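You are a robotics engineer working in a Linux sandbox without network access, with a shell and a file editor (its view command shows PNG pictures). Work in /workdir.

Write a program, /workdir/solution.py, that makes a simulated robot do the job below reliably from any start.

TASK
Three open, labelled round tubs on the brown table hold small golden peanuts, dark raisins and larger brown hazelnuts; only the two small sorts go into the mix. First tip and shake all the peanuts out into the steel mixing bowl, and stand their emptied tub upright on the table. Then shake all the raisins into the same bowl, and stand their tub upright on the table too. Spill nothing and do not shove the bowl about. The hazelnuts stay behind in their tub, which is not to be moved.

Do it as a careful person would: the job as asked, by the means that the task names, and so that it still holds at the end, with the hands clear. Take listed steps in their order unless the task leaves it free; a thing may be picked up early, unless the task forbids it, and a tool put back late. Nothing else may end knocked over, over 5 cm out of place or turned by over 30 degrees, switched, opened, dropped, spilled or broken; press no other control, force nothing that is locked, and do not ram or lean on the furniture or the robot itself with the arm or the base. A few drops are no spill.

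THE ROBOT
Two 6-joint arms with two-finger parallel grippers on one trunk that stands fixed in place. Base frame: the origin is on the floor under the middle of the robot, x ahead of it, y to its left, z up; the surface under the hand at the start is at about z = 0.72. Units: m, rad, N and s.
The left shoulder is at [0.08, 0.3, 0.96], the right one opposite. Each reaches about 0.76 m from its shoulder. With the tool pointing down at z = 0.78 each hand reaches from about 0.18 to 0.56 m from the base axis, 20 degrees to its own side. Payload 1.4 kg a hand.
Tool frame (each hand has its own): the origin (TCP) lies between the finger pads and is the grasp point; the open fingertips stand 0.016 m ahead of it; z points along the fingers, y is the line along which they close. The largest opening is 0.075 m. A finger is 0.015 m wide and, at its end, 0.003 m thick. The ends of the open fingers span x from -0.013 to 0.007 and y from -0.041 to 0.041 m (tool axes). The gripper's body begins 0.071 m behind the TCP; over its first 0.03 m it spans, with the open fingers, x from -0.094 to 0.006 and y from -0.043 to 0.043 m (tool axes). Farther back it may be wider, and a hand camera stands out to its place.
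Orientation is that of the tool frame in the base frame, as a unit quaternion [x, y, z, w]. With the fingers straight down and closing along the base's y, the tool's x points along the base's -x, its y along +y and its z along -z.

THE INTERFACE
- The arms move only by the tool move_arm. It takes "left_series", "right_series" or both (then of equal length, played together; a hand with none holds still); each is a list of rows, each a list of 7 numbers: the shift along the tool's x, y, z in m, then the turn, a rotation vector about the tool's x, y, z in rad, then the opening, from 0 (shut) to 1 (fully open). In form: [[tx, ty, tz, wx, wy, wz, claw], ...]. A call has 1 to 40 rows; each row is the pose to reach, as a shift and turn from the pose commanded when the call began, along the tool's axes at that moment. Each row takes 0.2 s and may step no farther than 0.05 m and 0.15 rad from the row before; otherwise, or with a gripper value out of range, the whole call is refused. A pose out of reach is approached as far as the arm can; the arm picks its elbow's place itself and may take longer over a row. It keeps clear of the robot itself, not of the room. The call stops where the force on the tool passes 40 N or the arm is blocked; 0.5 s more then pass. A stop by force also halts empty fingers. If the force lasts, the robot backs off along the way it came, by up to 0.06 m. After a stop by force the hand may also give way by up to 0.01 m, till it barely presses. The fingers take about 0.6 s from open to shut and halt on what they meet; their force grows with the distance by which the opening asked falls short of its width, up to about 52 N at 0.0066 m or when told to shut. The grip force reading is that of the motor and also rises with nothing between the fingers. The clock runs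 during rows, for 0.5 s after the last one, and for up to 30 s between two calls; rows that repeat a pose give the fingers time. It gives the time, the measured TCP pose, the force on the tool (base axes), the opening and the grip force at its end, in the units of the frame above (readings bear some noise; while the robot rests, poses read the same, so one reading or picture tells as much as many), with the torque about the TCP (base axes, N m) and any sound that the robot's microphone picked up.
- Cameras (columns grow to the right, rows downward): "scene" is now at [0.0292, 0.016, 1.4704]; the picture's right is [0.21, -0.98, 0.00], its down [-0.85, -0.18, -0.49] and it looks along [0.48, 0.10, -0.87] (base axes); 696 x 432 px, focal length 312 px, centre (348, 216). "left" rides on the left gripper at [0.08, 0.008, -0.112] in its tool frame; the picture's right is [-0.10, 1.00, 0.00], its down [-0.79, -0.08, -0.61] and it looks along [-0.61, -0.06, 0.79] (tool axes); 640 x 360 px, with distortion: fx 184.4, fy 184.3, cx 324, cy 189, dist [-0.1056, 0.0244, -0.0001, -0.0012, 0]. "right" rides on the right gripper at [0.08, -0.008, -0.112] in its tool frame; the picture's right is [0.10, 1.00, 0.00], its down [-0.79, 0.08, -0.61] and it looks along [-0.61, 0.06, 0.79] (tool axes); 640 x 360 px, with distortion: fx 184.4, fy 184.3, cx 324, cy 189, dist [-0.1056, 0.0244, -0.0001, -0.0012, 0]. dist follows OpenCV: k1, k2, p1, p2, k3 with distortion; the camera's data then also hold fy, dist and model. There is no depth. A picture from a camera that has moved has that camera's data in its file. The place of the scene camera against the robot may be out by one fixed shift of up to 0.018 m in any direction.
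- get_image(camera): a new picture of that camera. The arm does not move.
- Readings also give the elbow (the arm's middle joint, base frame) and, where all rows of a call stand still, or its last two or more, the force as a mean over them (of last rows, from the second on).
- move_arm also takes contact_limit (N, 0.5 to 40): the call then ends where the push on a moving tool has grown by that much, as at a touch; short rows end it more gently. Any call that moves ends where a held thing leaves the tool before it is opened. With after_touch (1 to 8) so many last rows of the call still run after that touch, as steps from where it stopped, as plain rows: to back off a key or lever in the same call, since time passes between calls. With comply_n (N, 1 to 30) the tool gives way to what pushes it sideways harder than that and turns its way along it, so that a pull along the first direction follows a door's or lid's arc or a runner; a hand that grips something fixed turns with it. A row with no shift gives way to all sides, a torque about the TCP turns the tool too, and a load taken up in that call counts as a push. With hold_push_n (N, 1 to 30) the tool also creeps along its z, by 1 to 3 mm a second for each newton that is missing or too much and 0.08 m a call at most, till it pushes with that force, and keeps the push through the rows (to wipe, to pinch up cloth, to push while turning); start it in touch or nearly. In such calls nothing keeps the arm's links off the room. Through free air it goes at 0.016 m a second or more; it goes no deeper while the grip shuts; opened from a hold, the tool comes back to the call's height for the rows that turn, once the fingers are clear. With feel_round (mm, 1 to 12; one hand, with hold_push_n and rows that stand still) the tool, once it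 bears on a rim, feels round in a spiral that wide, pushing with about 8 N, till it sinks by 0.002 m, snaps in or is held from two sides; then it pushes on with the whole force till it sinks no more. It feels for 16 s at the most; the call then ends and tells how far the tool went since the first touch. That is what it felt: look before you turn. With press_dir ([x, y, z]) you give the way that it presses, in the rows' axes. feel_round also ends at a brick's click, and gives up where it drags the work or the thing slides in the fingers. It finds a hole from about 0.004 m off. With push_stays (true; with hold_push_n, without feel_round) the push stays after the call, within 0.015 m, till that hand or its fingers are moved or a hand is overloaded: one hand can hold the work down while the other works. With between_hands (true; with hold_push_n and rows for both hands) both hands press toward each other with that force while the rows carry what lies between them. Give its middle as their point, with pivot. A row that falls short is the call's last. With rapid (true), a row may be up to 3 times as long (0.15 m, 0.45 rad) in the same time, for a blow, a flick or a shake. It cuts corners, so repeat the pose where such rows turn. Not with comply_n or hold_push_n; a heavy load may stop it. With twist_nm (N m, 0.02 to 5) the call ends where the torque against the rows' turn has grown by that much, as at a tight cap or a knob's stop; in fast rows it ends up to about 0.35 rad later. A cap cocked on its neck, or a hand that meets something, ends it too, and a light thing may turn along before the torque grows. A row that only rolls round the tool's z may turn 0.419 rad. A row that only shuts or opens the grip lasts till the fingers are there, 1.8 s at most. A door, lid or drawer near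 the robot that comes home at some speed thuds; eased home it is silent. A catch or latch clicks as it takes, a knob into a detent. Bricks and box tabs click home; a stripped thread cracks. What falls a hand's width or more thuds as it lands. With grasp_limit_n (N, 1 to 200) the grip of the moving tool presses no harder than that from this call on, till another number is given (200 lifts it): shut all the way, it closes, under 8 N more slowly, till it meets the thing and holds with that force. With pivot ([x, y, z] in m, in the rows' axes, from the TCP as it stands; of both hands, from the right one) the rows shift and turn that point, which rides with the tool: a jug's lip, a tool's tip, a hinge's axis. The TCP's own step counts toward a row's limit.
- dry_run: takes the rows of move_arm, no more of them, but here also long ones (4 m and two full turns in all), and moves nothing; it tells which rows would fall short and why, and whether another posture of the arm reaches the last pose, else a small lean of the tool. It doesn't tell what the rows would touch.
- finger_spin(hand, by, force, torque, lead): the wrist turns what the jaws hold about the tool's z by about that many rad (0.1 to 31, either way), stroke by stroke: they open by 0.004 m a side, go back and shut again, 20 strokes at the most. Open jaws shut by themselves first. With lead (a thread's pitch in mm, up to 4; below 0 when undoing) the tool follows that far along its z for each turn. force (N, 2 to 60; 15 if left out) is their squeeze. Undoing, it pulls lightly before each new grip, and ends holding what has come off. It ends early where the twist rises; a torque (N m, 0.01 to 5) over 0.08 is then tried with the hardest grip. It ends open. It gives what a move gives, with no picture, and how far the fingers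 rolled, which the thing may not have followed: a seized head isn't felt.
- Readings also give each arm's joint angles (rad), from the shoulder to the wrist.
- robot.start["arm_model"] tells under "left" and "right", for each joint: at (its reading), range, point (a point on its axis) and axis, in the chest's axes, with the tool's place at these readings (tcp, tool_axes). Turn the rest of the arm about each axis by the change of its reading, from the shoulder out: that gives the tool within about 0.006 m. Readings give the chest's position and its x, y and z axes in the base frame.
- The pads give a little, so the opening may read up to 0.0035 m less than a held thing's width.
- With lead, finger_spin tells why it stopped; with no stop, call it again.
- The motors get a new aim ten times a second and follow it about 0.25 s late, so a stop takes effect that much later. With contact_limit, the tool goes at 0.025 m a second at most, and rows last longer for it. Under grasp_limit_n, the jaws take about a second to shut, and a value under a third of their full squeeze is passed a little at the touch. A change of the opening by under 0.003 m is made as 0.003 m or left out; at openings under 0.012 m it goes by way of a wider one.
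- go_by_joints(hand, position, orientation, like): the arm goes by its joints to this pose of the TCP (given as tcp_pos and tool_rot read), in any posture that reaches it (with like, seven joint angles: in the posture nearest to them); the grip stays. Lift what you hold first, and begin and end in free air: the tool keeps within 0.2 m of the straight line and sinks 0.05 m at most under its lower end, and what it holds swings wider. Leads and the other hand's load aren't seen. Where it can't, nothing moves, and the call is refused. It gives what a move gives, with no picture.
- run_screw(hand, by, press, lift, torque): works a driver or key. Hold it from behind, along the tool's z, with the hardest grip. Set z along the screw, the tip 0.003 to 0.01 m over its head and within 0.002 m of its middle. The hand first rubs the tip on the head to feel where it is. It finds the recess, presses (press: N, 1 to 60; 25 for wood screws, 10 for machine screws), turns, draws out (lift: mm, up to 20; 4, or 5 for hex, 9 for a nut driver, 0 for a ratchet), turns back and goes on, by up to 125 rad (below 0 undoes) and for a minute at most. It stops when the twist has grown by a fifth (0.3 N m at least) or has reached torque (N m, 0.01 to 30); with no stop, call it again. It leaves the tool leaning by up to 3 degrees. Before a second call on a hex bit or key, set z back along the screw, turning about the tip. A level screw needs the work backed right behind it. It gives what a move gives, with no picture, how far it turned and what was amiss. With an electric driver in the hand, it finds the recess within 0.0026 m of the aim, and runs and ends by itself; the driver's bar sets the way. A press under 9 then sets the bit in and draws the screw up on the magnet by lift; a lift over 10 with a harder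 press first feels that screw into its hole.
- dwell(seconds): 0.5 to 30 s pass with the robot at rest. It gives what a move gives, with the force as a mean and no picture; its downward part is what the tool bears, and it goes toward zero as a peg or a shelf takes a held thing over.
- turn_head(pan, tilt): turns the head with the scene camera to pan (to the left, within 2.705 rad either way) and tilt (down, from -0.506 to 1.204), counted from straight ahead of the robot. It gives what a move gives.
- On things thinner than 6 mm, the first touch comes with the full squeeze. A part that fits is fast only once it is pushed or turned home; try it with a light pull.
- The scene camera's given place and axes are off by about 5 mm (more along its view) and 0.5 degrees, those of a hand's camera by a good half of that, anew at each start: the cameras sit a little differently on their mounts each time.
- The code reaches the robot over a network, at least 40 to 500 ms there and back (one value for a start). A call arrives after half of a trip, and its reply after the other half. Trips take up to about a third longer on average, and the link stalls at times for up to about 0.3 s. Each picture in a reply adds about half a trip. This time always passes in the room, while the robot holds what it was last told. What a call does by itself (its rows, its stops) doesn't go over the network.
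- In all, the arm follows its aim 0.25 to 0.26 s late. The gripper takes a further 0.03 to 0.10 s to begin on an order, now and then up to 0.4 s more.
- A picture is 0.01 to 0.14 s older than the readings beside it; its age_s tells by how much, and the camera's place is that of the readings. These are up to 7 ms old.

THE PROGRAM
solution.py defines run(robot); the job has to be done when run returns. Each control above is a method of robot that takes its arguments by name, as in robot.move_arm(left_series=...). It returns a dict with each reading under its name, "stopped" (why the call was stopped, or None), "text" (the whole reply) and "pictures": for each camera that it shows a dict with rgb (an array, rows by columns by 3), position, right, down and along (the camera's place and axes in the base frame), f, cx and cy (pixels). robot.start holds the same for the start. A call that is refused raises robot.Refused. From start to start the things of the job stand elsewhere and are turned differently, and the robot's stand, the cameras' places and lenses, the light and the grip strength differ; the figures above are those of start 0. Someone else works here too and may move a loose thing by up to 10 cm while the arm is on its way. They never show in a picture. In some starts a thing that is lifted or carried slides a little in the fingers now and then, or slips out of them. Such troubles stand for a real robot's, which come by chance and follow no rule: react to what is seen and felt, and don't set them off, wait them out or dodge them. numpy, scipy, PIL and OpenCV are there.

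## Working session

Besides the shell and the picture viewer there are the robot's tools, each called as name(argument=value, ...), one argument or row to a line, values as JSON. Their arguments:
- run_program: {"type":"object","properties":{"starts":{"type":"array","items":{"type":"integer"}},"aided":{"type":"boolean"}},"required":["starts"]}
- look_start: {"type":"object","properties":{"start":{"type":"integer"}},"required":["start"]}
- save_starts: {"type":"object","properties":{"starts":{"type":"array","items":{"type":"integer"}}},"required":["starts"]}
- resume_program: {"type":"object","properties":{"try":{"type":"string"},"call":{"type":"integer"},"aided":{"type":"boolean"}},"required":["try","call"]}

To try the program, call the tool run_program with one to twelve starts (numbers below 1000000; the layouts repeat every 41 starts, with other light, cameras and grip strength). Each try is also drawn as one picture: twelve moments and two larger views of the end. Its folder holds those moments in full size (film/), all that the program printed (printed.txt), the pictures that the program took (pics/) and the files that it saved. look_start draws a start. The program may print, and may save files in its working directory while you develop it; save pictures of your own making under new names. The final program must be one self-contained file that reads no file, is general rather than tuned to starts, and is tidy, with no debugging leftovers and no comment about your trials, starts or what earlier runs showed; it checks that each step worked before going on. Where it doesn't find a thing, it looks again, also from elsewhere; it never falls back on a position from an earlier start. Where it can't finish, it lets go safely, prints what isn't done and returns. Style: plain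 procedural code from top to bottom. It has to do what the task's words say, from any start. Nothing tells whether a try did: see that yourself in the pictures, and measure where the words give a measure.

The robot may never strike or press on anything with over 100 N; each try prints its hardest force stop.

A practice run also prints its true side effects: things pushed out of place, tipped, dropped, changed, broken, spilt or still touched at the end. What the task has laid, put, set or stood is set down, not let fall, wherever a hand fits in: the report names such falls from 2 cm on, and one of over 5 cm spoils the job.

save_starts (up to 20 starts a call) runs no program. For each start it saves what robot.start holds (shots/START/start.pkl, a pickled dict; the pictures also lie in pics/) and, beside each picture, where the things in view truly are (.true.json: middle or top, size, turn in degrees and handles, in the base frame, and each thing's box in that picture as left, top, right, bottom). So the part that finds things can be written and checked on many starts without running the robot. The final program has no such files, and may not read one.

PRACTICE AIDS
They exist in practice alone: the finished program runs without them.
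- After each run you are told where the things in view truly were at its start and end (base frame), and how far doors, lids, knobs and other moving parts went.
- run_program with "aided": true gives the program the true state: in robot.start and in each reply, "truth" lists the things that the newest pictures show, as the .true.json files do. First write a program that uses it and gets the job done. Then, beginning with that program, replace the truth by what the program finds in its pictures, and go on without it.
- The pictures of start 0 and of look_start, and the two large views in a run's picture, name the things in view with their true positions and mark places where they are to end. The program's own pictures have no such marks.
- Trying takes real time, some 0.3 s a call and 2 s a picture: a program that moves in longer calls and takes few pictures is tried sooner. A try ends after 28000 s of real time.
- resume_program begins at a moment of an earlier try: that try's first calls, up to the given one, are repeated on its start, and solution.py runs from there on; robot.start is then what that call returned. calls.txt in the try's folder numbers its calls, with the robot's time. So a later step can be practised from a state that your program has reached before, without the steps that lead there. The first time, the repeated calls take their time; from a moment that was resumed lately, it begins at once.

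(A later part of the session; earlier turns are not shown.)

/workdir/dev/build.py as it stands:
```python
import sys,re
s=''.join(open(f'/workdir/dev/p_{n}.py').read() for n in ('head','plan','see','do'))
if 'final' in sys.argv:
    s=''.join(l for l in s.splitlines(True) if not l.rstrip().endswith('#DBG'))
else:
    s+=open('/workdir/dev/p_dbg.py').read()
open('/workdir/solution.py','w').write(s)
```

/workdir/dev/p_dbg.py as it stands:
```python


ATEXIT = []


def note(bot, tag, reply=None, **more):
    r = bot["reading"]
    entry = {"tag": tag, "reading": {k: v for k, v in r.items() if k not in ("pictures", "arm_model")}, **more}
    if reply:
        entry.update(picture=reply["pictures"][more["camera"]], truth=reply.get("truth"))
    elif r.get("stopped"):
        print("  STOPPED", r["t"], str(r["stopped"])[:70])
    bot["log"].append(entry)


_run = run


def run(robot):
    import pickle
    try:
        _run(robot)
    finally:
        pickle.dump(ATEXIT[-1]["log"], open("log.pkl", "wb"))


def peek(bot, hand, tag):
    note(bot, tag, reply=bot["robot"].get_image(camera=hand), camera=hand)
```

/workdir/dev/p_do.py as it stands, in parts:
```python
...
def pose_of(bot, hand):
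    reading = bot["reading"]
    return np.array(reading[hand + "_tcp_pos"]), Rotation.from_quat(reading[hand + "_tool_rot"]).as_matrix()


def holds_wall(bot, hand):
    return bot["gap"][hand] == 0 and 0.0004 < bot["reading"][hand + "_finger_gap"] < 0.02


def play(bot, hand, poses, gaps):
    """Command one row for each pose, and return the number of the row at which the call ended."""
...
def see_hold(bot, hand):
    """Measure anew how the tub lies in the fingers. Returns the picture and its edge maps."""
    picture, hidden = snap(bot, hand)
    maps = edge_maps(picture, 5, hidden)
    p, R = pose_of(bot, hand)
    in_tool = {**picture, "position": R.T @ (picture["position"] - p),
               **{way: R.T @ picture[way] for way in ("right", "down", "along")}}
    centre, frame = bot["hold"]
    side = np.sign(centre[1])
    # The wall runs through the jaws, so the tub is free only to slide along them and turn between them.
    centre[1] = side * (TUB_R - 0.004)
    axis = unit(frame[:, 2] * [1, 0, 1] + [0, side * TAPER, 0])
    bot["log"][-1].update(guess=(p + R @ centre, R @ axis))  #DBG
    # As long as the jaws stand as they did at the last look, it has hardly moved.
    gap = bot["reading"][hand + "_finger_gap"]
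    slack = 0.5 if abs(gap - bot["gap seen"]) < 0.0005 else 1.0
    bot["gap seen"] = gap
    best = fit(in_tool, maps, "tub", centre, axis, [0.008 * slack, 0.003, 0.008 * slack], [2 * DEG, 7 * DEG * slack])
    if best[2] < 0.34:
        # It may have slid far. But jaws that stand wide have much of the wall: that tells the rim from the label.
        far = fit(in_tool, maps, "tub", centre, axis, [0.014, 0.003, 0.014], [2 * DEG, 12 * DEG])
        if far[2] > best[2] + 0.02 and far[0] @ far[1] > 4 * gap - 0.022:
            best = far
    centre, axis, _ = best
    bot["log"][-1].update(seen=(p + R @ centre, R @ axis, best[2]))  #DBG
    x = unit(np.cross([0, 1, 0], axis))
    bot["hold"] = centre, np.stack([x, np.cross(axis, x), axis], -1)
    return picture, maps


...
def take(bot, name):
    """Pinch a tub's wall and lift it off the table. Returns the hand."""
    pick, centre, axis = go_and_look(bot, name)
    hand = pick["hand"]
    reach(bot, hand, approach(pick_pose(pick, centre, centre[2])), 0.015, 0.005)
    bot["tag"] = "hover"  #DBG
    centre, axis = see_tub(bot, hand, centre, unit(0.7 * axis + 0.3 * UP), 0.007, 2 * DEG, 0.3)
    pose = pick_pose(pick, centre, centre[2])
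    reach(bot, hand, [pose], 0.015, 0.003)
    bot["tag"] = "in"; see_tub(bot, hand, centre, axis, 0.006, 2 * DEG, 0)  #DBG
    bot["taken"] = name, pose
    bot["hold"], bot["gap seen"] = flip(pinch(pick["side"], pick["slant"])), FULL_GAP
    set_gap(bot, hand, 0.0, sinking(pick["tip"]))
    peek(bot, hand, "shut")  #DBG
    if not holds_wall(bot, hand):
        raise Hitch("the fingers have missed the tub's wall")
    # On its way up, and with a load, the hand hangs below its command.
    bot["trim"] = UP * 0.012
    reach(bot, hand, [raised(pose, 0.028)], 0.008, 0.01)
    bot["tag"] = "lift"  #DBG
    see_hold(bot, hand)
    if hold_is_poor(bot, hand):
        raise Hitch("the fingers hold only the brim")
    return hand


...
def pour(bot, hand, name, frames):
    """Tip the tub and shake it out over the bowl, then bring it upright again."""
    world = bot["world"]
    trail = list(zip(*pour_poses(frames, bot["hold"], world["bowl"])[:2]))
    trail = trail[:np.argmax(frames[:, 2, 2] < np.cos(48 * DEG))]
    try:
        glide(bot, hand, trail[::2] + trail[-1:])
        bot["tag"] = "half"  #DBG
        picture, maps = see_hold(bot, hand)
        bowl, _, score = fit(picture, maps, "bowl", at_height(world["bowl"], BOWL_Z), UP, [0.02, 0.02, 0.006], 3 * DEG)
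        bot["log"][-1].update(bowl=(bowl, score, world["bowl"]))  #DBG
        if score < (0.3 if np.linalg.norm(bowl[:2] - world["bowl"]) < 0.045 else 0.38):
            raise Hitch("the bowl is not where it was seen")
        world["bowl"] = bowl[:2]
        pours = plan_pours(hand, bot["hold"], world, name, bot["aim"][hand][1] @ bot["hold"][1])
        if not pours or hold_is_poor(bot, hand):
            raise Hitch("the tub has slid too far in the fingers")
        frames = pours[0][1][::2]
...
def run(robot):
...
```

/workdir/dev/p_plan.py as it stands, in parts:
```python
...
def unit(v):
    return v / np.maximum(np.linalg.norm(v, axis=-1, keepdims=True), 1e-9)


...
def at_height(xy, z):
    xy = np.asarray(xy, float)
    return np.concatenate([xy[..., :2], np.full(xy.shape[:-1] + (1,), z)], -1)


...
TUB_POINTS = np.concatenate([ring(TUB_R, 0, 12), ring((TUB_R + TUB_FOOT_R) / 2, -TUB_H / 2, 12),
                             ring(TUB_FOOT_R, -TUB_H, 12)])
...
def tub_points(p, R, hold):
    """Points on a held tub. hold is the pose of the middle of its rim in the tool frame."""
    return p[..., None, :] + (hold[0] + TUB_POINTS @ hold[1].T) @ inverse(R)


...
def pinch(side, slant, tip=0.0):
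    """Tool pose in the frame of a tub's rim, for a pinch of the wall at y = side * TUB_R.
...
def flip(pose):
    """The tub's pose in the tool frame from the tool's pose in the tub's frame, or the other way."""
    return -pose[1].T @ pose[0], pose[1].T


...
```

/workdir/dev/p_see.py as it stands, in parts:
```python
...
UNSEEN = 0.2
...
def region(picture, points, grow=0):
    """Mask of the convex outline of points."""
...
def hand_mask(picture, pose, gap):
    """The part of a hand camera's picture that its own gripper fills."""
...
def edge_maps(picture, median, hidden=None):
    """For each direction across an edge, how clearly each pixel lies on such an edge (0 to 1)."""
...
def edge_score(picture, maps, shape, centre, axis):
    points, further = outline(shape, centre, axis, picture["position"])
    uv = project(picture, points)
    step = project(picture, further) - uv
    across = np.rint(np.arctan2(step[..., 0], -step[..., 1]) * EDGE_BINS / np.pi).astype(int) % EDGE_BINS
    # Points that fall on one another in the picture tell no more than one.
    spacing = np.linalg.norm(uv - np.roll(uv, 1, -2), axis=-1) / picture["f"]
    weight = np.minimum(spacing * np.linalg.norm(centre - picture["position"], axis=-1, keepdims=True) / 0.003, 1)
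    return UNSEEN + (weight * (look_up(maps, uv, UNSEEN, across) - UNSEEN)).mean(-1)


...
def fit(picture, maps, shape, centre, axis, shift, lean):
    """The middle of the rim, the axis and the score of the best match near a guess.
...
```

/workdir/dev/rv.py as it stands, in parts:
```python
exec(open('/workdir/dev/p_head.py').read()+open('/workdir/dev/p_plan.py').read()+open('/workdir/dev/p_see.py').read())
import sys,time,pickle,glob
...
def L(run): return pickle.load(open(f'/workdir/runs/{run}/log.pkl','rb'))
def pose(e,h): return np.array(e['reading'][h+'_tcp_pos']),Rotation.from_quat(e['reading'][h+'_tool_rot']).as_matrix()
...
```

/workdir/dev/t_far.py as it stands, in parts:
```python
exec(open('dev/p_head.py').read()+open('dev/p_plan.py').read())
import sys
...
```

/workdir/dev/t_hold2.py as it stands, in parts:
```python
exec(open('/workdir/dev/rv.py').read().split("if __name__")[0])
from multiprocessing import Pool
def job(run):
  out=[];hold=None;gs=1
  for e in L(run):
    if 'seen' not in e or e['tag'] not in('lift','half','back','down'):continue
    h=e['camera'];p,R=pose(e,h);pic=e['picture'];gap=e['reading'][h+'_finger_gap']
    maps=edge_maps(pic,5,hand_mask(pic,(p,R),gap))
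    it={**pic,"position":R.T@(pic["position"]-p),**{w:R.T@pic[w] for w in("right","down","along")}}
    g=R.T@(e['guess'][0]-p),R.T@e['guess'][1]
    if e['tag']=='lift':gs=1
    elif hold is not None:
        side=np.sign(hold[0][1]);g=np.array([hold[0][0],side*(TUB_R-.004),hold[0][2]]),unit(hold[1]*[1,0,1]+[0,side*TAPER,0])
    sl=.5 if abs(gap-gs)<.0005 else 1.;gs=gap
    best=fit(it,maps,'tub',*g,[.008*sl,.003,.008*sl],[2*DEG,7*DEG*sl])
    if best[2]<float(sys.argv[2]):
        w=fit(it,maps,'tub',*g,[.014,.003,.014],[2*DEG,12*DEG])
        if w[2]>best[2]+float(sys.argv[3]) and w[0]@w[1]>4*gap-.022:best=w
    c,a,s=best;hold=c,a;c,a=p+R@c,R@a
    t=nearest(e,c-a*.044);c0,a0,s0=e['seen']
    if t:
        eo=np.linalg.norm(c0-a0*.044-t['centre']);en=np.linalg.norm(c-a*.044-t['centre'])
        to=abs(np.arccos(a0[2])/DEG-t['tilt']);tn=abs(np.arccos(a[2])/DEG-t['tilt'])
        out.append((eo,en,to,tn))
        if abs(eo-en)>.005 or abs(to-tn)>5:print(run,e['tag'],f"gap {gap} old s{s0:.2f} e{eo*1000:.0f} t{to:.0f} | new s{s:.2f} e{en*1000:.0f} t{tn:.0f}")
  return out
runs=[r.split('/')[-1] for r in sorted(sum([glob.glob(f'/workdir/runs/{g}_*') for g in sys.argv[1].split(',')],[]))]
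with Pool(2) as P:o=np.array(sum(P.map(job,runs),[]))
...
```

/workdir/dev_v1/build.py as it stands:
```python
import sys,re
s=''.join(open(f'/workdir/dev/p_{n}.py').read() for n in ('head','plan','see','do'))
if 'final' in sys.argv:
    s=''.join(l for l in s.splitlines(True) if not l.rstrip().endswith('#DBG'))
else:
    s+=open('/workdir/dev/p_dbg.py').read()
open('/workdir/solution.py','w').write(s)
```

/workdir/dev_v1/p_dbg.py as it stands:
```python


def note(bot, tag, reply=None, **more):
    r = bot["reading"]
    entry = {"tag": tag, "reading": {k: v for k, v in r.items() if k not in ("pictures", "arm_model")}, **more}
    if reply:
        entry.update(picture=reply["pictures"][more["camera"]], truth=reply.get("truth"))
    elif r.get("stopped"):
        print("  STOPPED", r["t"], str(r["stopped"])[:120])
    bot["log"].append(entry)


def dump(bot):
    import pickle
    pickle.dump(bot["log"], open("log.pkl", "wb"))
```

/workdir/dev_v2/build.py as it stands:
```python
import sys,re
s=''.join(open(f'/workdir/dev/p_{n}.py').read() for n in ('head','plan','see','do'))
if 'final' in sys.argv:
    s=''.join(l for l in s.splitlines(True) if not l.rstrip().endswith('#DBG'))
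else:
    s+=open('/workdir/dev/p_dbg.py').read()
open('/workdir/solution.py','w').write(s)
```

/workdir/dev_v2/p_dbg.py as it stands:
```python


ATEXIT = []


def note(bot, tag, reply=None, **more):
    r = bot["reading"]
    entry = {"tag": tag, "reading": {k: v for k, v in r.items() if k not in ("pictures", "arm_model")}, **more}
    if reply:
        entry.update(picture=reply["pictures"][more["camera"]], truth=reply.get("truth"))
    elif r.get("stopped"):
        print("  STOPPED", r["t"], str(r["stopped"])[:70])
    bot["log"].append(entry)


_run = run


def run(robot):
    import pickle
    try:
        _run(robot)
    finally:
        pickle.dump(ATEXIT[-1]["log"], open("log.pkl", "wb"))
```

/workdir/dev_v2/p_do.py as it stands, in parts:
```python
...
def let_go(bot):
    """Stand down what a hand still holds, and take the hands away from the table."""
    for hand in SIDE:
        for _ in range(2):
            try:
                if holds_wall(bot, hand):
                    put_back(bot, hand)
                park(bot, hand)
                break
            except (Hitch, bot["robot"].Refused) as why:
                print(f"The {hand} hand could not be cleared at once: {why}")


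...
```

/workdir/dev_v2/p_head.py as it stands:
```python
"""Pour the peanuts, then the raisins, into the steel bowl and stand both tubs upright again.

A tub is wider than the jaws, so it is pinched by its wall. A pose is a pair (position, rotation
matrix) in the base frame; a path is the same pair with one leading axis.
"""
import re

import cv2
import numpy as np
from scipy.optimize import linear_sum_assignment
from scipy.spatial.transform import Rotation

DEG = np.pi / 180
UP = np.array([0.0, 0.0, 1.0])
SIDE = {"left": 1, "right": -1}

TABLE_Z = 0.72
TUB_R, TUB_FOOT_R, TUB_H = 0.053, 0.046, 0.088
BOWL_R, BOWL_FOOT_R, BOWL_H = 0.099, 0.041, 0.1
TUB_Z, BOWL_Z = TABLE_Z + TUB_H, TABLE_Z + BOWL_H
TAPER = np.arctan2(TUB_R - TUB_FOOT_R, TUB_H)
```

```bash
cd /workdir && python3 - <<'EOF'
p='dev/p_see.py'; s=open(p).read()
old=s[s.index("    # Points that fall on one another in the picture"):s.index("    return UNSEEN + (weight")]
new='''    # Points that fall on one another in the picture tell no more than one, nor do the halves of a rim seen edge on.
    to_eye = picture["position"] - centre
    spacing = np.linalg.norm(uv - np.roll(uv, 1, -2), axis=-1) / picture["f"]
    weight = np.minimum(spacing * np.linalg.norm(to_eye, axis=-1, keepdims=True) / 0.003, 1)
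    weight[..., :36] *= np.minimum(0.5 + 100 * np.abs((to_eye * axis).sum(-1, keepdims=True)), 1)
'''
s=s.replace(old,new)
open(p,'w').write(s)
p='dev/p_do.py'; s=open(p).read()
s=s.replace('''    peek(bot, hand, "shut")  #DBG
''','''    for _ in range(2):
        if holds_wall(bot, hand) and bot["reading"][hand + "_gripper_force"] < 42:
            print("  RESQUEEZE", bot["reading"][hand + "_gripper_force"])  #DBG
            play(bot, hand, [bot["aim"][hand]] * 3, [0.0095, 0, 0])
    peek(bot, hand, "shut")  #DBG
''')
s=s.replace('''        bowl, _, score = fit(picture, maps, "bowl"''','''        tub = tub_points(*pose_of(bot, hand), bot["hold"])
        maps[region(picture, tub, 6) & ~region(picture, 0.85 * tub + 0.15 * tub.mean(0))] = UNSEEN
        bowl, _, score = fit(picture, maps, "bowl"''')
open(p,'w').write(s)
EOF
python3 -u dev/t_hold2.py 020,021,022,024 0.33 0.02
cat > dev/t_bowl2.py <<'EOF'
exec(open('/workdir/dev/rv.py').read().split("if __name__")[0])
from multiprocessing import Pool
def job(run):
  out=[];rng=np.random.default_rng(len(run)+int(run[9:]))
  for e in L(run):
    if 'bowl' not in e:continue
    h=e['camera'];pic=e['picture'];maps=edge_maps(pic,5,hand_mask(pic,pose(e,h),e['reading'][h+'_finger_gap']))
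    c,a,_=e['seen'];x=unit(np.cross([0,1,0],a));tub=c+TUB_POINTS@np.stack([x,np.cross(a,x),a],-1).T
    maps[region(pic,tub,6)&~region(pic,.85*tub+.15*tub.mean(0))]=UNSEEN
    c0,s0,g=e['bowl'];B=[t for t in e['truth'] if t['name'].startswith('steel')][0]['centre'][:2]
    c1,_,s1=fit(pic,maps,'bowl',at_height(g,BOWL_Z),UP,[.02,.02,.006],3*DEG)
    an=rng.uniform(0,7);d=rng.uniform(.05,.1)*np.array([np.cos(an),np.sin(an)])
    c2,_,s2=fit(pic,maps,'bowl',at_height(g+d,BOWL_Z),UP,[.02,.02,.006],3*DEG)
    out.append((s0,s1,np.linalg.norm(c0[:2]-B),np.linalg.norm(c1[:2]-B),np.linalg.norm(c1[:2]-g),s2,np.linalg.norm(c2-c1),np.linalg.norm(c2[:2]-g-d)))
  return out
runs=[r.split('/')[-1] for r in sorted(sum([glob.glob(f'/workdir/runs/{g}_*') for g in sys.argv[1].split(',')],[]))]
with Pool(2) as P:o=np.array(sum(P.map(job,runs),[]))
print(len(o));print(o[np.argsort(o[:,1])[:6],:5]);print('max err',np.sort(o[:,3])[-4:],'max from guess',np.sort(o[:,4])[-4:])
f=o[o[:,6]>.02];print('false',len(f));print(f[np.argsort(-f[:,5])[:5],5:]);print('found moved',np.sort(o[o[:,6]<=.02,5])[:10])
EOF
python3 dev/t_bowl2.py 020,021,022,024
```

```text
020_start1 back gap 0.0082 old s0.28 e8 t1 | new s0.25 e13 t4
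020_start20 half gap 0.002 old s0.31 e38 t5 | new s0.43 e5 t1
020_start20 back gap 0.0016 old s0.21 e32 t3 | new s0.44 e6 t0
020_start20 down gap 0.0016 old s0.34 e17 t2 | new s0.47 e4 t1
020_start21 down gap 0.004 old s0.42 e6 t7 | new s0.45 e5 t2
021_start70 down gap 0.0046 old s0.25 e9 t17 | new s0.31 e8 t11
024_start41 down gap 0.0091 old s0.39 e21 t1 | new s0.36 e7 t1
024_start45 half gap 0.009 old s0.46 e20 t1 | new s0.47 e6 t1
024_start45 back gap 0.009 old s0.35 e17 t0 | new s0.31 e6 t1
024_start45 down gap 0.009 old s0.42 e21 t2 | new s0.39 e12 t2
024_start59 back gap 0.0101 old s0.32 e24 t0 | new s0.29 e18 t1
024_start85 back gap 0.0043 old s0.25 e12 t3 | new s0.27 e26 t7
024_start85 down gap 0.0042 old s0.38 e12 t5 | new s0.24 e30 t13
024_start96 half gap 0.0041 old s0.41 e3 t1 | new s0.33 e9 t5
378 [0.011 0.011 2.429 2.436] [0.027 0.026 6.726 6.899]
88
[[0.271 0.27  0.06  0.01  0.018]
 [0.359 0.319 0.003 0.003 0.004]
 [0.331 0.332 0.005 0.011 0.015]
 [0.407 0.342 0.01  0.01  0.025]
 [0.449 0.342 0.003 0.001 0.015]
 [0.417 0.348 0.005 0.006 0.008]]
max err [0.022 0.023 0.024 0.025] max from guess [0.03  0.031 0.032 0.034]
false 22
[[0.307 0.041 0.063]
 [0.295 0.111 0.031]
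 [0.267 0.12  0.028]
 [0.265 0.114 0.026]
 [0.247 0.127 0.025]]
found moved [0.281 0.311 0.317 0.318 0.321 0.324 0.325 0.325 0.326 0.33 ]
```

```bash
cd /workdir && cat > dev/t_x.py <<'EOF'
exec(open('/workdir/dev/rv.py').read().split("if __name__")[0])
for run,idx in (('024_start85',(5,6,7)),('024_start96',(1,)),('021_start70',(6,7))):
  E=[e for e in L(run) if 'seen' in e and e['tag'] in ('lift','half','back','down')]
  for i in idx:
    e=E[i];h=e['camera'];p,R=pose(e,h);pic=e['picture'];gap=e['reading'][h+'_finger_gap']
    maps=edge_maps(pic,5,hand_mask(pic,(p,R),gap))
    it={**pic,"position":R.T@(pic["position"]-p),**{w:R.T@pic[w] for w in("right","down","along")}}
    g=R.T@(e['guess'][0]-p),R.T@e['guess'][1]
    f=lambda c,a,s=0:f"{(c[::2]*1000).round()} sl{np.arctan2(-a[0],-a[2])/DEG:.0f} d{c@a*1000:.0f} s{s:.2f}"
    side=np.sign(g[0][1]);n=np.array([-.005,side*.049,-.012]),unit(np.array([-.68,side*TAPER,-.73]))
    print(run,e['tag'],gap,'guess',f(*g),'| old',f(R.T@(e['seen'][0]-p),R.T@e['seen'][1],e['seen'][2]),'| wide',f(*fit(it,maps,'tub',*g,[.014,.003,.014],[2*DEG,12*DEG])),'| neutral',f(*fit(it,maps,'tub',*n,[.012,.003,.014],[2*DEG,12*DEG])))
EOF
python3 dev/t_x.py
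```

```text
024_start85 half 0.0065 guess [-6.  1.] sl60 d8 s0.00 | old [-6.  3.] sl60 d8 s0.51 | wide [-6.  3.] sl60 d8 s0.51 | neutral [-5.  1.] sl58 d10 s0.44
024_start85 back 0.0043 guess [-6.  3.] sl60 d7 s0.00 | old [-9. 19.] sl53 d1 s0.25 | wide [-9. 51.] sl75 d4 s0.27 | neutral [-6.  7.] sl47 d6 s0.31
024_start85 down 0.0042 guess [-9. 19.] sl53 d-0 s0.00 | old [-8. 18.] sl53 d1 s0.38 | wide [-8. 17.] sl52 d2 s0.35 | neutral [-6.  8.] sl48 d6 s0.37
024_start96 half 0.0041 guess [-16.  -2.] sl47 d17 s0.00 | old [-6. -0.] sl19 d5 s0.41 | wide [-11.   1.] sl23 d4 s0.40 | neutral [-6. -0.] sl18 d3 s0.40
021_start70 back 0.0048 guess [-16. -24.] sl52 d31 s0.00 | old [-26.  -6.] sl52 d27 s0.26 | wide [-26.  -6.] sl52 d27 s0.27 | neutral [-16. -25.] sl33 d32 s0.30
021_start70 down 0.0046 guess [-26.  -6.] sl52 d28 s0.00 | old [-29.  -5.] sl51 d29 s0.25 | wide [ -8. -26.] sl24 d24 s0.30 | neutral [ -8. -25.] sl24 d24 s0.31
```

```bash
cd /workdir && python3 - <<'EOF'
p='dev/p_do.py'; s=open(p).read()
old=s[s.index('        # It may have slid far.'):s.index('        if far[2] > best[2]')]
new='''        # It may have slid and sagged far. But jaws that stand wide still have much of the wall between them.
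        centre, frame = flip(pinch(side, 0.8 * bot["slant"]))
        far = fit(in_tool, maps, "tub", centre - 0.012 * frame[:, 2], frame[:, 2], [0.013, 0.003, 0.013],
                  [2 * DEG, 12 * DEG])
'''
s=s.replace(old,new)
s=s.replace('''    bot["taken"] = name, pose
''','''    bot["taken"], bot["slant"] = (name, pose), pick["slant"]
''')
open(p,'w').write(s)
p='dev/t_hold2.py'; s=open(p).read()
s=s.replace("if e['tag']=='lift':gs=1","if e['tag']=='lift':gs=1;slant=np.arctan2(-g[1][0],-g[1][2])")
s=s.replace("w=fit(it,maps,'tub',*g,[.014,.003,.014],[2*DEG,12*DEG])","n,F=flip(pinch(-np.sign(g[0][1]),.8*slant));n2,F2=flip(pinch(np.sign(g[0][1]),.8*slant))\n        if np.sign(n[1])!=np.sign(g[0][1]):n,F=n2,F2\n        w=fit(it,maps,'tub',n-.012*F[:,2],F[:,2],[.013,.003,.013],[2*DEG,12*DEG])")
open(p,'w').write(s)
exec(open('dev/p_head.py').read()+open('dev/p_plan.py').read())
print(flip(pinch(1,.75)))
EOF
python3 -u dev/t_hold2.py 020,021,022,024 0.34 0.01
```

```text
(array([-0.01252967, -0.04952592, -0.02133171]), array([[-0.73168887, -0.05405053, -0.67949241],
       [ 0.        ,  0.9968512 , -0.07929498],
       [ 0.68163876, -0.05801926, -0.72938492]]))
020_start20 half gap 0.002 old s0.31 e38 t5 | new s0.45 e6 t1
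020_start20 back gap 0.0016 old s0.21 e32 t3 | new s0.44 e6 t0
020_start20 down gap 0.0016 old s0.34 e17 t2 | new s0.46 e5 t1
020_start21 down gap 0.004 old s0.42 e6 t7 | new s0.45 e5 t2
021_start0 lift gap 0.0083 old s0.30 e9 t3 | new s0.33 e18 t5
021_start0 half gap 0.0083 old s0.43 e7 t2 | new s0.35 e21 t0
021_start47 down gap 0.0093 old s0.33 e22 t8 | new s0.38 e9 t3
021_start25 down gap 0.007 old s0.43 e15 t7 | new s0.44 e9 t2
021_start70 back gap 0.0048 old s0.26 e9 t19 | new s0.29 e3 t0
021_start70 down gap 0.0046 old s0.25 e9 t17 | new s0.36 e11 t2
024_start41 lift gap 0.0099 old s0.34 e8 t5 | new s0.36 e20 t4
024_start41 half gap 0.0099 old s0.45 e6 t2 | new s0.41 e17 t1
024_start45 half gap 0.009 old s0.46 e20 t1 | new s0.47 e6 t1
024_start45 back gap 0.009 old s0.35 e17 t0 | new s0.31 e6 t1
024_start45 down gap 0.009 old s0.42 e21 t2 | new s0.39 e12 t2
024_start59 back gap 0.0101 old s0.32 e24 t0 | new s0.29 e18 t1
024_start85 down gap 0.0042 old s0.38 e12 t5 | new s0.37 e7 t0
024_start96 lift gap 0.0067 old s0.35 e11 t6 | new s0.38 e6 t3
024_start96 lift gap 0.0067 old s0.30 e17 t3 | new s0.33 e27 t1
378 [0.011 0.01  2.429 2.258] [0.027 0.026 6.726 6.651]
```

```bash
cd /workdir && sed -i 's/flip(pinch(side, 0.8 \* bot/flip(pinch(-side, 0.8 * bot/; s/4 \* gap - 0.022/4 * gap - 0.018/' dev/p_do.py && sed -i 's/4\*gap-.022/4*gap-.018/' dev/t_hold2.py && python3 -u dev/t_hold2.py 017,020,021,022,024 0.34 0.02
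```

```text
017_start2 down gap 0.0046 old s0.39 e10 t6 | new s0.41 e8 t1
020_start20 half gap 0.002 old s0.31 e38 t5 | new s0.45 e6 t1
020_start20 back gap 0.0016 old s0.21 e32 t3 | new s0.44 e6 t0
020_start20 down gap 0.0016 old s0.34 e17 t2 | new s0.46 e5 t1
020_start21 down gap 0.004 old s0.42 e6 t7 | new s0.45 e5 t2
021_start25 down gap 0.007 old s0.43 e15 t7 | new s0.44 e9 t2
021_start47 down gap 0.0093 old s0.33 e22 t8 | new s0.38 e9 t3
021_start70 back gap 0.0048 old s0.26 e9 t19 | new s0.29 e3 t0
021_start70 down gap 0.0046 old s0.25 e9 t17 | new s0.36 e11 t2
024_start45 half gap 0.009 old s0.46 e20 t1 | new s0.47 e6 t1
024_start45 back gap 0.009 old s0.35 e17 t0 | new s0.31 e6 t1
024_start45 down gap 0.009 old s0.42 e21 t2 | new s0.39 e12 t2
024_start59 back gap 0.0101 old s0.32 e24 t0 | new s0.29 e18 t1
024_start41 down gap 0.0091 old s0.39 e21 t1 | new s0.36 e7 t1
024_start85 down gap 0.0042 old s0.38 e12 t5 | new s0.37 e7 t0
024_start96 lift gap 0.0067 old s0.35 e11 t6 | new s0.38 e6 t3
024_start96 lift gap 0.0067 old s0.30 e17 t3 | new s0.33 e27 t1
474 [0.011 0.01  2.373 2.202] [0.024 0.024 6.689 6.631]
```

```bash
cd /workdir && python3 dev/build.py && cp -r dev /tmp/dev_v3 && rm -rf dev_v3 && mkdir dev_v3 && cp dev/p_*.py dev_v3/
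```

```text
(no output)
```

run_program(
  starts=[123,125,129,131,135,139,140,143,147,149,151,152],
  aided=true,
)

```text
start 123: the program ran to its end; ended at 264 s after 155 calls; force stops 0; side effects: none; picture: runs/026_start123/film.png
truly, at the start (base frame, m): tub of peanuts middle [0.568, -0.066, 0.764], turned -114.0 degrees; steel mixing bowl middle [0.479, 0.178, 0.77], turned 1.0 degrees; brown table top [0.728, 0.33, 0.72], turned -90.0 degrees; tub of raisins middle [0.76, 0.052, 0.764], turned -73.0 degrees; tub of hazelnuts middle [0.681, 0.27, 0.764], turned -90.0 degrees; flour scoop middle [0.671, -0.25, 0.736], turned -90.0 degrees; clear tub middle [0.7, 0.539, 0.747], turned -90.0 degrees; clear tub middle [0.801, -0.28, 0.747], turned 0.0 degrees
truly, at the end (base frame, m): tub of peanuts middle [0.56, -0.068, 0.764], turned -93.0 degrees; steel mixing bowl middle [0.479, 0.178, 0.77], turned 1.0 degrees; brown table top [0.728, 0.33, 0.72], turned -90.0 degrees; tub of raisins middle [0.567, 0.445, 0.764], turned 5.0 degrees
truly, parts that move: kitchen scale tare button slides from 0 (shut) to 2 (open) mm: -0 at the start, -0 to -0 on the way, -0 at the end; right box latch turns from 0 (shut) to 80 (open) degrees: 0 at the start, 0 to 0 on the way, 0 at the end; storage box handle turns from 0 (shut) to 180 (open) degrees: -0 at the start, -0 to -0 on the way, -0 at the end; left box latch turns from 0 (shut) to 80 (open) degrees: 0 at the start, 0 to 0 on the way, 0 at the end
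  error [-0.026 -0.011] now [0. 0.] shift [-0.026 -0.011]
Starting over: the tub is not where it was seen
peanuts left -1 slant 54 tip 0 heading 304 1.5
  place [ 0.56 -0.07] 6.1 3
raisins left -1 slant 54 tip 42 heading 284 5.0
  STOPPED 181.7 stopped in row 12 (left hand): the held thing left the tool; the comma
  place [0.56 0.44] 0.8 3

start 125: the program ran to its end; ended at 223 s after 143 calls; force stops 0; side effects: none; picture: runs/026_start125/film.png
truly, at the start (base frame, m): tub of peanuts middle [0.528, -0.075, 0.764], turned -15.0 degrees; steel mixing bowl middle [0.365, 0.217, 0.77], turned -37.0 degrees; brown table top [0.678, 0.33, 0.72], turned -90.0 degrees; tub of raisins middle [0.684, 0.132, 0.764], turned 147.0 degrees; tub of hazelnuts middle [0.68, 0.318, 0.764], turned -90.0 degrees; flour scoop middle [0.67, -0.202, 0.736], turned -90.0 degrees; clear tub middle [0.651, 0.539, 0.747], turned -90.0 degrees; right box latch middle [0.801, 0.414, 0.835], turned to 0.0 degrees (shut 0.0, open 80.0); clear tub middle [0.8, -0.232, 0.747], turned 0.0 degrees
truly, at the end (base frame, m): tub of peanuts middle [0.524, -0.082, 0.764], turned -28.0 degrees; steel mixing bowl middle [0.365, 0.217, 0.77], turned -37.0 degrees; brown table top [0.678, 0.33, 0.72], turned -90.0 degrees; tub of raisins middle [0.637, 0.084, 0.764], turned 148.0 degrees
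truly, parts that move: right box latch turns from 0 (shut) to 80 (open) degrees: 0 at the start, 0 to 0 on the way, 0 at the end; kitchen scale tare button slides from 0 (shut) to 2 (open) mm: -0 at the start, -0 to -0 on the way, -0 at the end; storage box handle turns from 0 (shut) to 180 (open) degrees: -0 at the start, -0 to -0 on the way, -0 at the end
peanuts left 1 slant 54 tip 0 heading 348 1.5
  place [ 0.51 -0.08] 1.9 3
raisins left 1 slant 54 tip 8 heading 24 1.6
  place [0.63 0.08] 0.5 3

start 129: the program ran to its end; ended at 230 s after 142 calls; force stops 0; side effects: none; picture: runs/026_start129/film.png
truly, at the start (base frame, m): tub of peanuts middle [0.59, 0.011, 0.764], turned 109.0 degrees; steel mixing bowl middle [0.349, 0.203, 0.77], turned 170.0 degrees; brown table top [0.678, 0.33, 0.72], turned -90.0 degrees; tub of raisins middle [0.674, 0.205, 0.764], turned 85.0 degrees; tub of hazelnuts middle [0.68, 0.34, 0.764], turned -90.0 degrees; flour scoop middle [0.67, -0.18, 0.736], turned -90.0 degrees; clear tub middle [0.651, 0.539, 0.747], turned -90.0 degrees; right box latch middle [0.801, 0.414, 0.835], turned to 0.0 degrees (shut 0.0, open 80.0); clear tub middle [0.8, -0.21, 0.747], turned 0.0 degrees
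truly, at the end (base frame, m): tub of peanuts middle [0.529, -0.074, 0.764], turned 69.0 degrees; steel mixing bowl middle [0.349, 0.203, 0.77], turned 170.0 degrees; brown table top [0.678, 0.33, 0.72], turned -90.0 degrees; tub of raisins middle [0.58, 0.172, 0.764], turned 146.0 degrees
truly, parts that move: right box latch turns from 0 (shut) to 80 (open) degrees: 0 at the start, 0 to 0 on the way, 0 at the end; kitchen scale tare button slides from 0 (shut) to 2 (open) mm: -0 at the start, -0 to -0 on the way, -0 at the end; storage box handle turns from 0 (shut) to 180 (open) degrees: -0 at the start, -0 to -0 on the way, -0 at the end
peanuts left 1 slant 54 tip 0 heading 0 1.4
  place [ 0.53 -0.07] 1.9 3
raisins left -1 slant 54 tip 0 heading 320 1.5
  place [0.59 0.19] 0.6 3

start 131: the program ran to its end; ended at 235 s after 152 calls; force stops 0; side effects: none; picture: runs/026_start131/film.png
truly, at the start (base frame, m): tub of peanuts middle [0.773, -0.035, 0.764], turned -100.0 degrees; steel mixing bowl middle [0.439, 0.077, 0.77], turned 102.0 degrees; brown table top [0.728, 0.38, 0.72], turned -90.0 degrees; tub of raisins middle [0.687, 0.103, 0.764], turned 178.0 degrees; tub of hazelnuts middle [0.776, 0.32, 0.764], turned -90.0 degrees; flour scoop middle [0.766, -0.2, 0.736], turned -90.0 degrees; clear tub middle [0.7, 0.589, 0.747], turned -90.0 degrees
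truly, at the end (base frame, m): tub of peanuts middle [0.627, -0.145, 0.764], turned -137.0 degrees; steel mixing bowl middle [0.439, 0.077, 0.77], turned 102.0 degrees; brown table top [0.728, 0.38, 0.72], turned -90.0 degrees; tub of raisins middle [0.583, 0.288, 0.764], turned -138.0 degrees
truly, parts that move: kitchen scale tare button slides from 0 (shut) to 2 (open) mm: -0 at the start, -0 to -0 on the way, -0 at the end; right box latch turns from 0 (shut) to 80 (open) degrees: 0 at the start, 0 to 0 on the way, 0 at the end
  survey scene -0.35 {'bow': [0.45, 0.08], 'rai': [0.71, 0.11], 'pea': [0.79, -0.03], 'haz': [0.8, 0.33]}
peanuts right 1 slant 54 tip 48 heading 76 8.2
  place [ 0.62 -0.14] 2.3 3
raisins left -1 slant 54 tip 8 heading 308 1.7
  place [0.57 0.29] 0.6 3

start 135: the program ran to its end; ended at 308 s after 195 calls; force stops 0; side effects: none; picture: runs/026_start135/film.png
truly, at the start (base frame, m): tub of peanuts middle [0.711, -0.114, 0.764], turned 74.0 degrees; steel mixing bowl middle [0.524, 0.192, 0.77], turned 140.0 degrees; brown table top [0.728, 0.33, 0.72], turned -90.0 degrees; tub of raisins middle [0.754, 0.086, 0.764], turned 44.0 degrees; flour scoop middle [0.72, -0.282, 0.736], turned -90.0 degrees; tub of hazelnuts middle [0.73, 0.238, 0.764], turned -90.0 degrees; clear tub middle [0.7, 0.539, 0.747], turned -90.0 degrees
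truly, at the end (base frame, m): tub of peanuts middle [0.521, -0.074, 0.764], turned 91.0 degrees; steel mixing bowl middle [0.524, 0.192, 0.77], turned 140.0 degrees; brown table top [0.728, 0.33, 0.72], turned -90.0 degrees; tub of raisins middle [0.569, 0.456, 0.764], turned 120.0 degrees
truly, parts that move: kitchen scale tare button slides from 0 (shut) to 2 (open) mm: -0 at the start, -0 to -0 on the way, -0 at the end; right box latch turns from 0 (shut) to 80 (open) degrees: 0 at the start, 0 to 0 on the way, 0 at the end; storage box handle turns from 0 (shut) to 180 (open) degrees: -0 at the start, -0 to -0 on the way, -0 at the end; left box latch turns from 0 (shut) to 80 (open) degrees: 0 at the start, 0 to 0 on the way, 0 at the end
peanuts right -1 slant 54 tip 24 heading 328 5.9
  place [ 0.59 -0.05] 0.9 1
peanuts left 1 slant 54 tip 8 heading 0 1.6
  place [ 0.51 -0.08] 8.9 3
raisins left -1 slant 54 tip 36 heading 292 5.3
  place [0.56 0.46] 1.1 3

start 139: the program ran to its end; ended at 235 s after 141 calls; force stops 0; side effects: none; picture: runs/026_start139/film.png
truly, at the start (base frame, m): tub of peanuts middle [0.214, -0.441, 0.764], turned -20.0 degrees; steel mixing bowl middle [0.287, -0.212, 0.77], turned -55.0 degrees; brown table top [0.712, -0.246, 0.72], turned -135.0 degrees; tub of raisins middle [0.542, -0.395, 0.764], turned 78.0 degrees; flour scoop middle [0.255, -0.608, 0.736], turned -135.0 degrees; clear tub middle [0.325, -0.721, 0.747], turned -45.0 degrees; peanuts tub lid middle [0.453, -0.877, 0.724], turned -135.0 degrees; raisins tub lid middle [0.559, -0.771, 0.724], turned -135.0 degrees
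truly, at the end (base frame, m): tub of peanuts middle [0.355, -0.438, 0.764], turned 3.0 degrees; steel mixing bowl middle [0.287, -0.212, 0.77], turned -55.0 degrees; brown table top [0.712, -0.246, 0.72], turned -135.0 degrees; tub of raisins middle [0.534, -0.379, 0.764], turned -159.0 degrees; flour scoop middle [0.255, -0.608, 0.736], turned -135.0 degrees; clear tub middle [0.325, -0.721, 0.747], turned -45.0 degrees
truly, parts that move: kitchen scale tare button slides from 0 (shut) to 2 (open) mm: -0 at the start, -0 to -0 on the way, -0 at the end; right box latch turns from 0 (shut) to 80 (open) degrees: 0 at the start, 0 to 0 on the way, 0 at the end; storage box handle turns from 0 (shut) to 180 (open) degrees: -0 at the start, -0 to -0 on the way, -0 at the end
  error [-0.026 -0.002] now [0. 0.] shift [-0.026 -0.002]
Starting over: the tub is not where it was seen
peanuts right -1 slant 54 tip 8 heading 24 1.7
  place [ 0.35 -0.44] 1.8 3
raisins right -1 slant 54 tip 0 heading 272 1.4
  place [ 0.53 -0.38] 0.4 3

start 140: the program ran to its end; ended at 233 s after 154 calls; force stops 0; side effects: none; picture: runs/026_start140/film.png
truly, at the start (base frame, m): tub of peanuts middle [0.511, -0.098, 0.764], turned 170.0 degrees; steel mixing bowl middle [0.383, 0.196, 0.77], turned 77.0 degrees; brown table top [0.678, 0.38, 0.72], turned -90.0 degrees; tub of raisins middle [0.646, 0.063, 0.764], turned 44.0 degrees; tub of hazelnuts middle [0.643, 0.32, 0.764], turned -90.0 degrees; flour scoop middle [0.633, -0.2, 0.736], turned -90.0 degrees; clear tub middle [0.763, -0.23, 0.747], turned 0.0 degrees; clear tub middle [0.651, 0.589, 0.747], turned -90.0 degrees; right box latch middle [0.801, 0.464, 0.835], turned to 0.0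 degrees (shut 0.0, open 80.0)
truly, at the end (base frame, m): tub of peanuts middle [0.51, -0.027, 0.764], turned -165.0 degrees; steel mixing bowl middle [0.383, 0.196, 0.77], turned 77.0 degrees; brown table top [0.678, 0.38, 0.72], turned -90.0 degrees; tub of raisins middle [0.528, 0.454, 0.764], turned 88.0 degrees
truly, parts that move: right box latch turns from 0 (shut) to 80 (open) degrees: 0 at the start, 0 to 0 on the way, 0 at the end; kitchen scale tare button slides from 0 (shut) to 2 (open) mm: -0 at the start, -0 to -0 on the way, -0 at the end; storage box handle turns from 0 (shut) to 180 (open) degrees: -0 at the start, -0 to -0 on the way, -0 at the end; left box latch turns from 0 (shut) to 80 (open) degrees: 0 at the start, 0 to 0 on the way, 0 at the end
peanuts left -1 slant 54 tip 0 heading 292 1.4
  place [ 0.5  -0.02] 2.3 3
raisins left 1 slant 54 tip 0 heading 4 1.6
  place [0.51 0.46] 0.9 3

start 143: the program ran to its end; ended at 256 s after 148 calls; force stops 0; side effects: none; picture: runs/026_start143/film.png
truly, at the start (base frame, m): tub of peanuts middle [0.441, -0.182, 0.764], turned 151.0 degrees; steel mixing bowl middle [0.402, 0.184, 0.77], turned -120.0 degrees; brown table top [0.678, 0.33, 0.72], turned -90.0 degrees; tub of raisins middle [0.65, 0.11, 0.764], turned -152.0 degrees; tub of hazelnuts middle [0.628, 0.27, 0.764], turned -90.0 degrees; flour scoop middle [0.618, -0.25, 0.736], turned -90.0 degrees; clear tub middle [0.651, 0.539, 0.747], turned -90.0 degrees; clear tub middle [0.748, -0.28, 0.747], turned 0.0 degrees; right box latch middle [0.801, 0.414, 0.835], turned to 0.0 degrees (shut 0.0, open 80.0)
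truly, at the end (base frame, m): tub of peanuts middle [0.492, -0.088, 0.764], turned 156.0 degrees; steel mixing bowl middle [0.402, 0.184, 0.77], turned -120.0 degrees; brown table top [0.678, 0.33, 0.72], turned -90.0 degrees; tub of raisins middle [0.537, 0.469, 0.764], turned -70.0 degrees
truly, parts that move: right box latch turns from 0 (shut) to 80 (open) degrees: 0 at the start, 0 to 0 on the way, 0 at the end; storage box handle turns from 0 (shut) to 180 (open) degrees: -0 at the start, -0 to -0 on the way, -0 at the end; kitchen scale tare button slides from 0 (shut) to 2 (open) mm: -0 at the start, -0 to -0 on the way, -0 at the end; left box latch turns from 0 (shut) to 80 (open) degrees: 0 at the start, 0 to 0 on the way, 0 at the end
peanuts left 1 slant 54 tip 0 heading 336 1.4
  place [ 0.48 -0.08] 2.3 3
raisins left -1 slant 54 tip 0 heading 300 1.7
  place [0.53 0.47] 0.9 3

start 147: the program ran to its end; ended at 361 s after 221 calls; force stops 0; side effects: none; picture: runs/026_start147/film.png
truly, at the start (base frame, m): tub of peanuts middle [0.777, 0.041, 0.764], turned -4.0 degrees; steel mixing bowl middle [0.491, 0.102, 0.77], turned 143.0 degrees; brown table top [0.778, 0.38, 0.72], turned -90.0 degrees; tub of raisins middle [0.766, 0.193, 0.764], turned -122.0 degrees; tub of hazelnuts middle [0.78, 0.377, 0.764], turned -90.0 degrees; flour scoop middle [0.77, -0.143, 0.736], turned -90.0 degrees
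truly, at the end (base frame, m): tub of peanuts middle [0.516, 0.364, 0.764], turned -66.0 degrees; steel mixing bowl middle [0.46, 0.097, 0.77], turned 145.0 degrees; brown table top [0.778, 0.38, 0.72], turned -90.0 degrees; tub of raisins middle [0.671, 0.202, 0.764], turned -165.0 degrees
truly, parts that move: right box latch turns from 0 (shut) to 80 (open) degrees: 0 at the start, 0 to 0 on the way, 0 at the end; storage box handle turns from 0 (shut) to 180 (open) degrees: -0 at the start, -0 to -0 on the way, -0 at the end; kitchen scale tare button slides from 0 (shut) to 2 (open) mm: -0 at the start, -0 to -0 on the way, -0 at the end
  error [-0.042 -0.012] now [0. 0.] shift [-0.042 -0.012]
Starting over: the tub is not where it was seen
peanuts left 1 slant 49 tip 48 heading 36 13.4
Starting over: the fingers hold only the brim
  place [0.57 0.32] 2.1 3
peanuts left 1 slant 54 tip 0 heading 4 1.4
  place [0.51 0.37] 3.4 3
raisins left 1 slant 54 tip 24 heading 36 2.4
  place [0.66 0.2 ] 0.7 3

start 149: the program ran to its end; ended at 569 s after 341 calls; force stops 0; side effects: none; picture: runs/026_start149/film.png
truly, at the start (base frame, m): tub of peanuts middle [0.709, -0.07, 0.764], turned -39.0 degrees; steel mixing bowl middle [0.547, -0.189, 0.77], turned 41.0 degrees; brown table top [0.564, 0.253, 0.72], turned -45.0 degrees; tub of raisins middle [0.74, 0.157, 0.764], turned -62.0 degrees; clear tub middle [0.397, 0.381, 0.747], turned -45.0 degrees; storage box lid middle [0.503, 0.488, 0.843], turned -45.0 degrees; right box latch middle [0.592, 0.399, 0.835], turned to 0.0 degrees (shut 0.0, open 80.0); tub of hazelnuts middle [0.583, 0.238, 0.764], turned -45.0 degrees; storage box middle [0.503, 0.488, 0.78], turned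 -45.0 degrees; storage box handle middle [0.523, 0.507, 0.849], turned to -0.0 degrees (shut 0.0, open 180.0); left box latch middle [0.415, 0.576, 0.835], turned to 0.0 degrees (shut 0.0, open 80.0); spoon middle [0.3, 0.542, 0.769], turned 139.0 degrees; bowl middle [0.276, 0.564, 0.756], turned -45.0 degrees; hazelnuts tub lid middle [0.721, 0.354, 0.724], turned -45.0 degrees; small zip bag middle [0.383, 0.64, 0.722]; small zip bag middle [0.376, 0.648, 0.725]
truly, at the end (base frame, m): tub of peanuts middle [0.429, 0.137, 0.764], turned -21.0 degrees; steel mixing bowl middle [0.547, -0.189, 0.77], turned 41.0 degrees; brown table top [0.564, 0.253, 0.72], turned -45.0 degrees; tub of raisins middle [0.288, 0.06, 0.764], turned 13.0 degrees; left box latch middle [0.415, 0.576, 0.835], turned to 0.0 degrees (shut 0.0, open 80.0); storage box lid middle [0.503, 0.488, 0.843], turned -45.0 degrees; storage box handle middle [0.523, 0.507, 0.849], turned to -0.0 degrees (shut 0.0, open 180.0); spoon middle [0.3, 0.542, 0.769], turned 139.0 degrees; bowl middle [0.276, 0.564, 0.756], turned -45.0 degrees; clear tub middle [0.397, 0.381, 0.747], turned -45.0 degrees; small zip bag middle [0.204, 0.464, 0.722]; storage box middle [0.503, 0.488, 0.78], turned -45.0 degrees; right box latch middle [0.592, 0.399, 0.835], turned to 0.0 degrees (shut 0.0, open 80.0); small zip bag middle [0.383, 0.64, 0.722]; nut pouch middle [0.181, 0.721, 0.736]
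truly, parts that move: right box latch turns from 0 (shut) to 80 (open) degrees: 0 at the start, 0 to 0 on the way, 0 at the end; storage box handle turns from 0 (shut) to 180 (open) degrees: -0 at the start, -0 to -0 on the way, -0 at the end; left box latch turns from 0 (shut) to 80 (open) degrees: 0 at the start, 0 to 0 on the way, 0 at the end; kitchen scale tare button slides from 0 (shut) to 2 (open) mm: -0 at the start, -0 to -0 on the way, -0 at the end
  error [-0.042  0.013] now [0. 0.] shift [-0.042  0.013]
Starting over: the tub is not where it was seen
peanuts left 1 slant 54 tip 42 heading 20 8.4
  RESQUEEZE 16.8
  place [0.57 0.07] 2.0 3
  error [ 0.017 -0.019] now [0. 0.] shift [-0.033 -0.021]
Starting over: the tub is not where it was seen
peanuts right -1 slant 54 tip 0 heading 8 1.5
  place [0.42 0.13] 9.0 3
raisins left -1 slant 0 tip 36 heading 264 8.3
  place [0.33 0.28] 3.6 3
  error [ 0.028 -0.028] now [0. 0.] shift [-0.011 -0.036]
Starting over: the tub is not where it was seen
raisins right 1 slant 54 tip 0 heading 96 1.5
Starting over: the bowl is not where it was seen
  place [0.29 0.04] 2.7 3
raisins right 1 slant 54 tip 0 heading 128 1.4
  place [0.29 0.05] 1.2 3

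start 151: the program ran to its end; ended at 227 s after 143 calls; force stops 0; side effects: none; picture: runs/026_start151/film.png
truly, at the start (base frame, m): tub of peanuts middle [0.578, -0.18, 0.764], turned 177.0 degrees; steel mixing bowl middle [0.432, 0.161, 0.77], turned -100.0 degrees; brown table top [0.728, 0.33, 0.72], turned -90.0 degrees; tub of raisins middle [0.694, 0.129, 0.764], turned -26.0 degrees; tub of hazelnuts middle [0.688, 0.27, 0.764], turned -90.0 degrees; flour scoop middle [0.678, -0.25, 0.736], turned -90.0 degrees; clear tub middle [0.7, 0.539, 0.747], turned -90.0 degrees; clear tub middle [0.808, -0.28, 0.747], turned 0.0 degrees
truly, at the end (base frame, m): tub of peanuts middle [0.55, -0.222, 0.764], turned -143.0 degrees; steel mixing bowl middle [0.432, 0.161, 0.77], turned -100.0 degrees; brown table top [0.728, 0.33, 0.72], turned -90.0 degrees; tub of raisins middle [0.578, 0.438, 0.764], turned 30.0 degrees
truly, parts that move: right box latch turns from 0 (shut) to 80 (open) degrees: 0 at the start, 0 to 0 on the way, 0 at the end; kitchen scale tare button slides from 0 (shut) to 2 (open) mm: -0 at the start, -0 to -0 on the way, -0 at the end; storage box handle turns from 0 (shut) to 180 (open) degrees: -0 at the start, -0 to -0 on the way, -0 at the end; left box latch turns from 0 (shut) to 80 (open) degrees: 0 at the start, 0 to 0 on the way, 0 at the end
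peanuts right 1 slant 54 tip 0 heading 40 2.5
  place [ 0.54 -0.22] 2.1 3
raisins left -1 slant 54 tip 16 heading 304 1.8
  place [0.57 0.44] 0.8 3

start 152: the program ran to its end; ended at 268 s after 140 calls; force stops 0; side effects: none; picture: runs/026_start152/film.png
truly, at the start (base frame, m): tub of peanuts middle [0.499, -0.092, 0.764], turned 46.0 degrees; steel mixing bowl middle [0.396, 0.237, 0.77], turned 170.0 degrees; brown table top [0.678, 0.33, 0.72], turned -90.0 degrees; tub of raisins middle [0.655, 0.183, 0.764], turned -46.0 degrees; tub of hazelnuts middle [0.68, 0.326, 0.764], turned -90.0 degrees; flour scoop middle [0.67, -0.194, 0.736], turned -90.0 degrees; clear tub middle [0.651, 0.539, 0.747], turned -90.0 degrees; right box latch middle [0.801, 0.414, 0.835], turned to 0.0 degrees (shut 0.0, open 80.0); clear tub middle [0.8, -0.224, 0.747], turned 0.0 degrees
truly, at the end (base frame, m): tub of peanuts middle [0.503, -0.021, 0.764], turned 101.0 degrees; steel mixing bowl middle [0.396, 0.237, 0.77], turned 170.0 degrees; tub of raisins middle [0.517, 0.451, 0.764], turned -109.0 degrees
truly, parts that move: right box latch turns from 0 (shut) to 80 (open) degrees: 0 at the start, 0 to 0 on the way, 0 at the end; kitchen scale tare button slides from 0 (shut) to 2 (open) mm: -0 at the start, -0 to -0 on the way, -0 at the end; storage box handle turns from 0 (shut) to 180 (open) degrees: -0 at the start, -0 to -0 on the way, -0 at the end; left box latch turns from 0 (shut) to 80 (open) degrees: 0 at the start, 0 to 0 on the way, 0 at the end
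peanuts left -1 slant 54 tip 0 heading 288 1.4
  place [ 0.5  -0.02] 2.3 3
raisins left 1 slant 54 tip 8 heading 48 1.5
  place [0.51 0.46] 0.8 3
```

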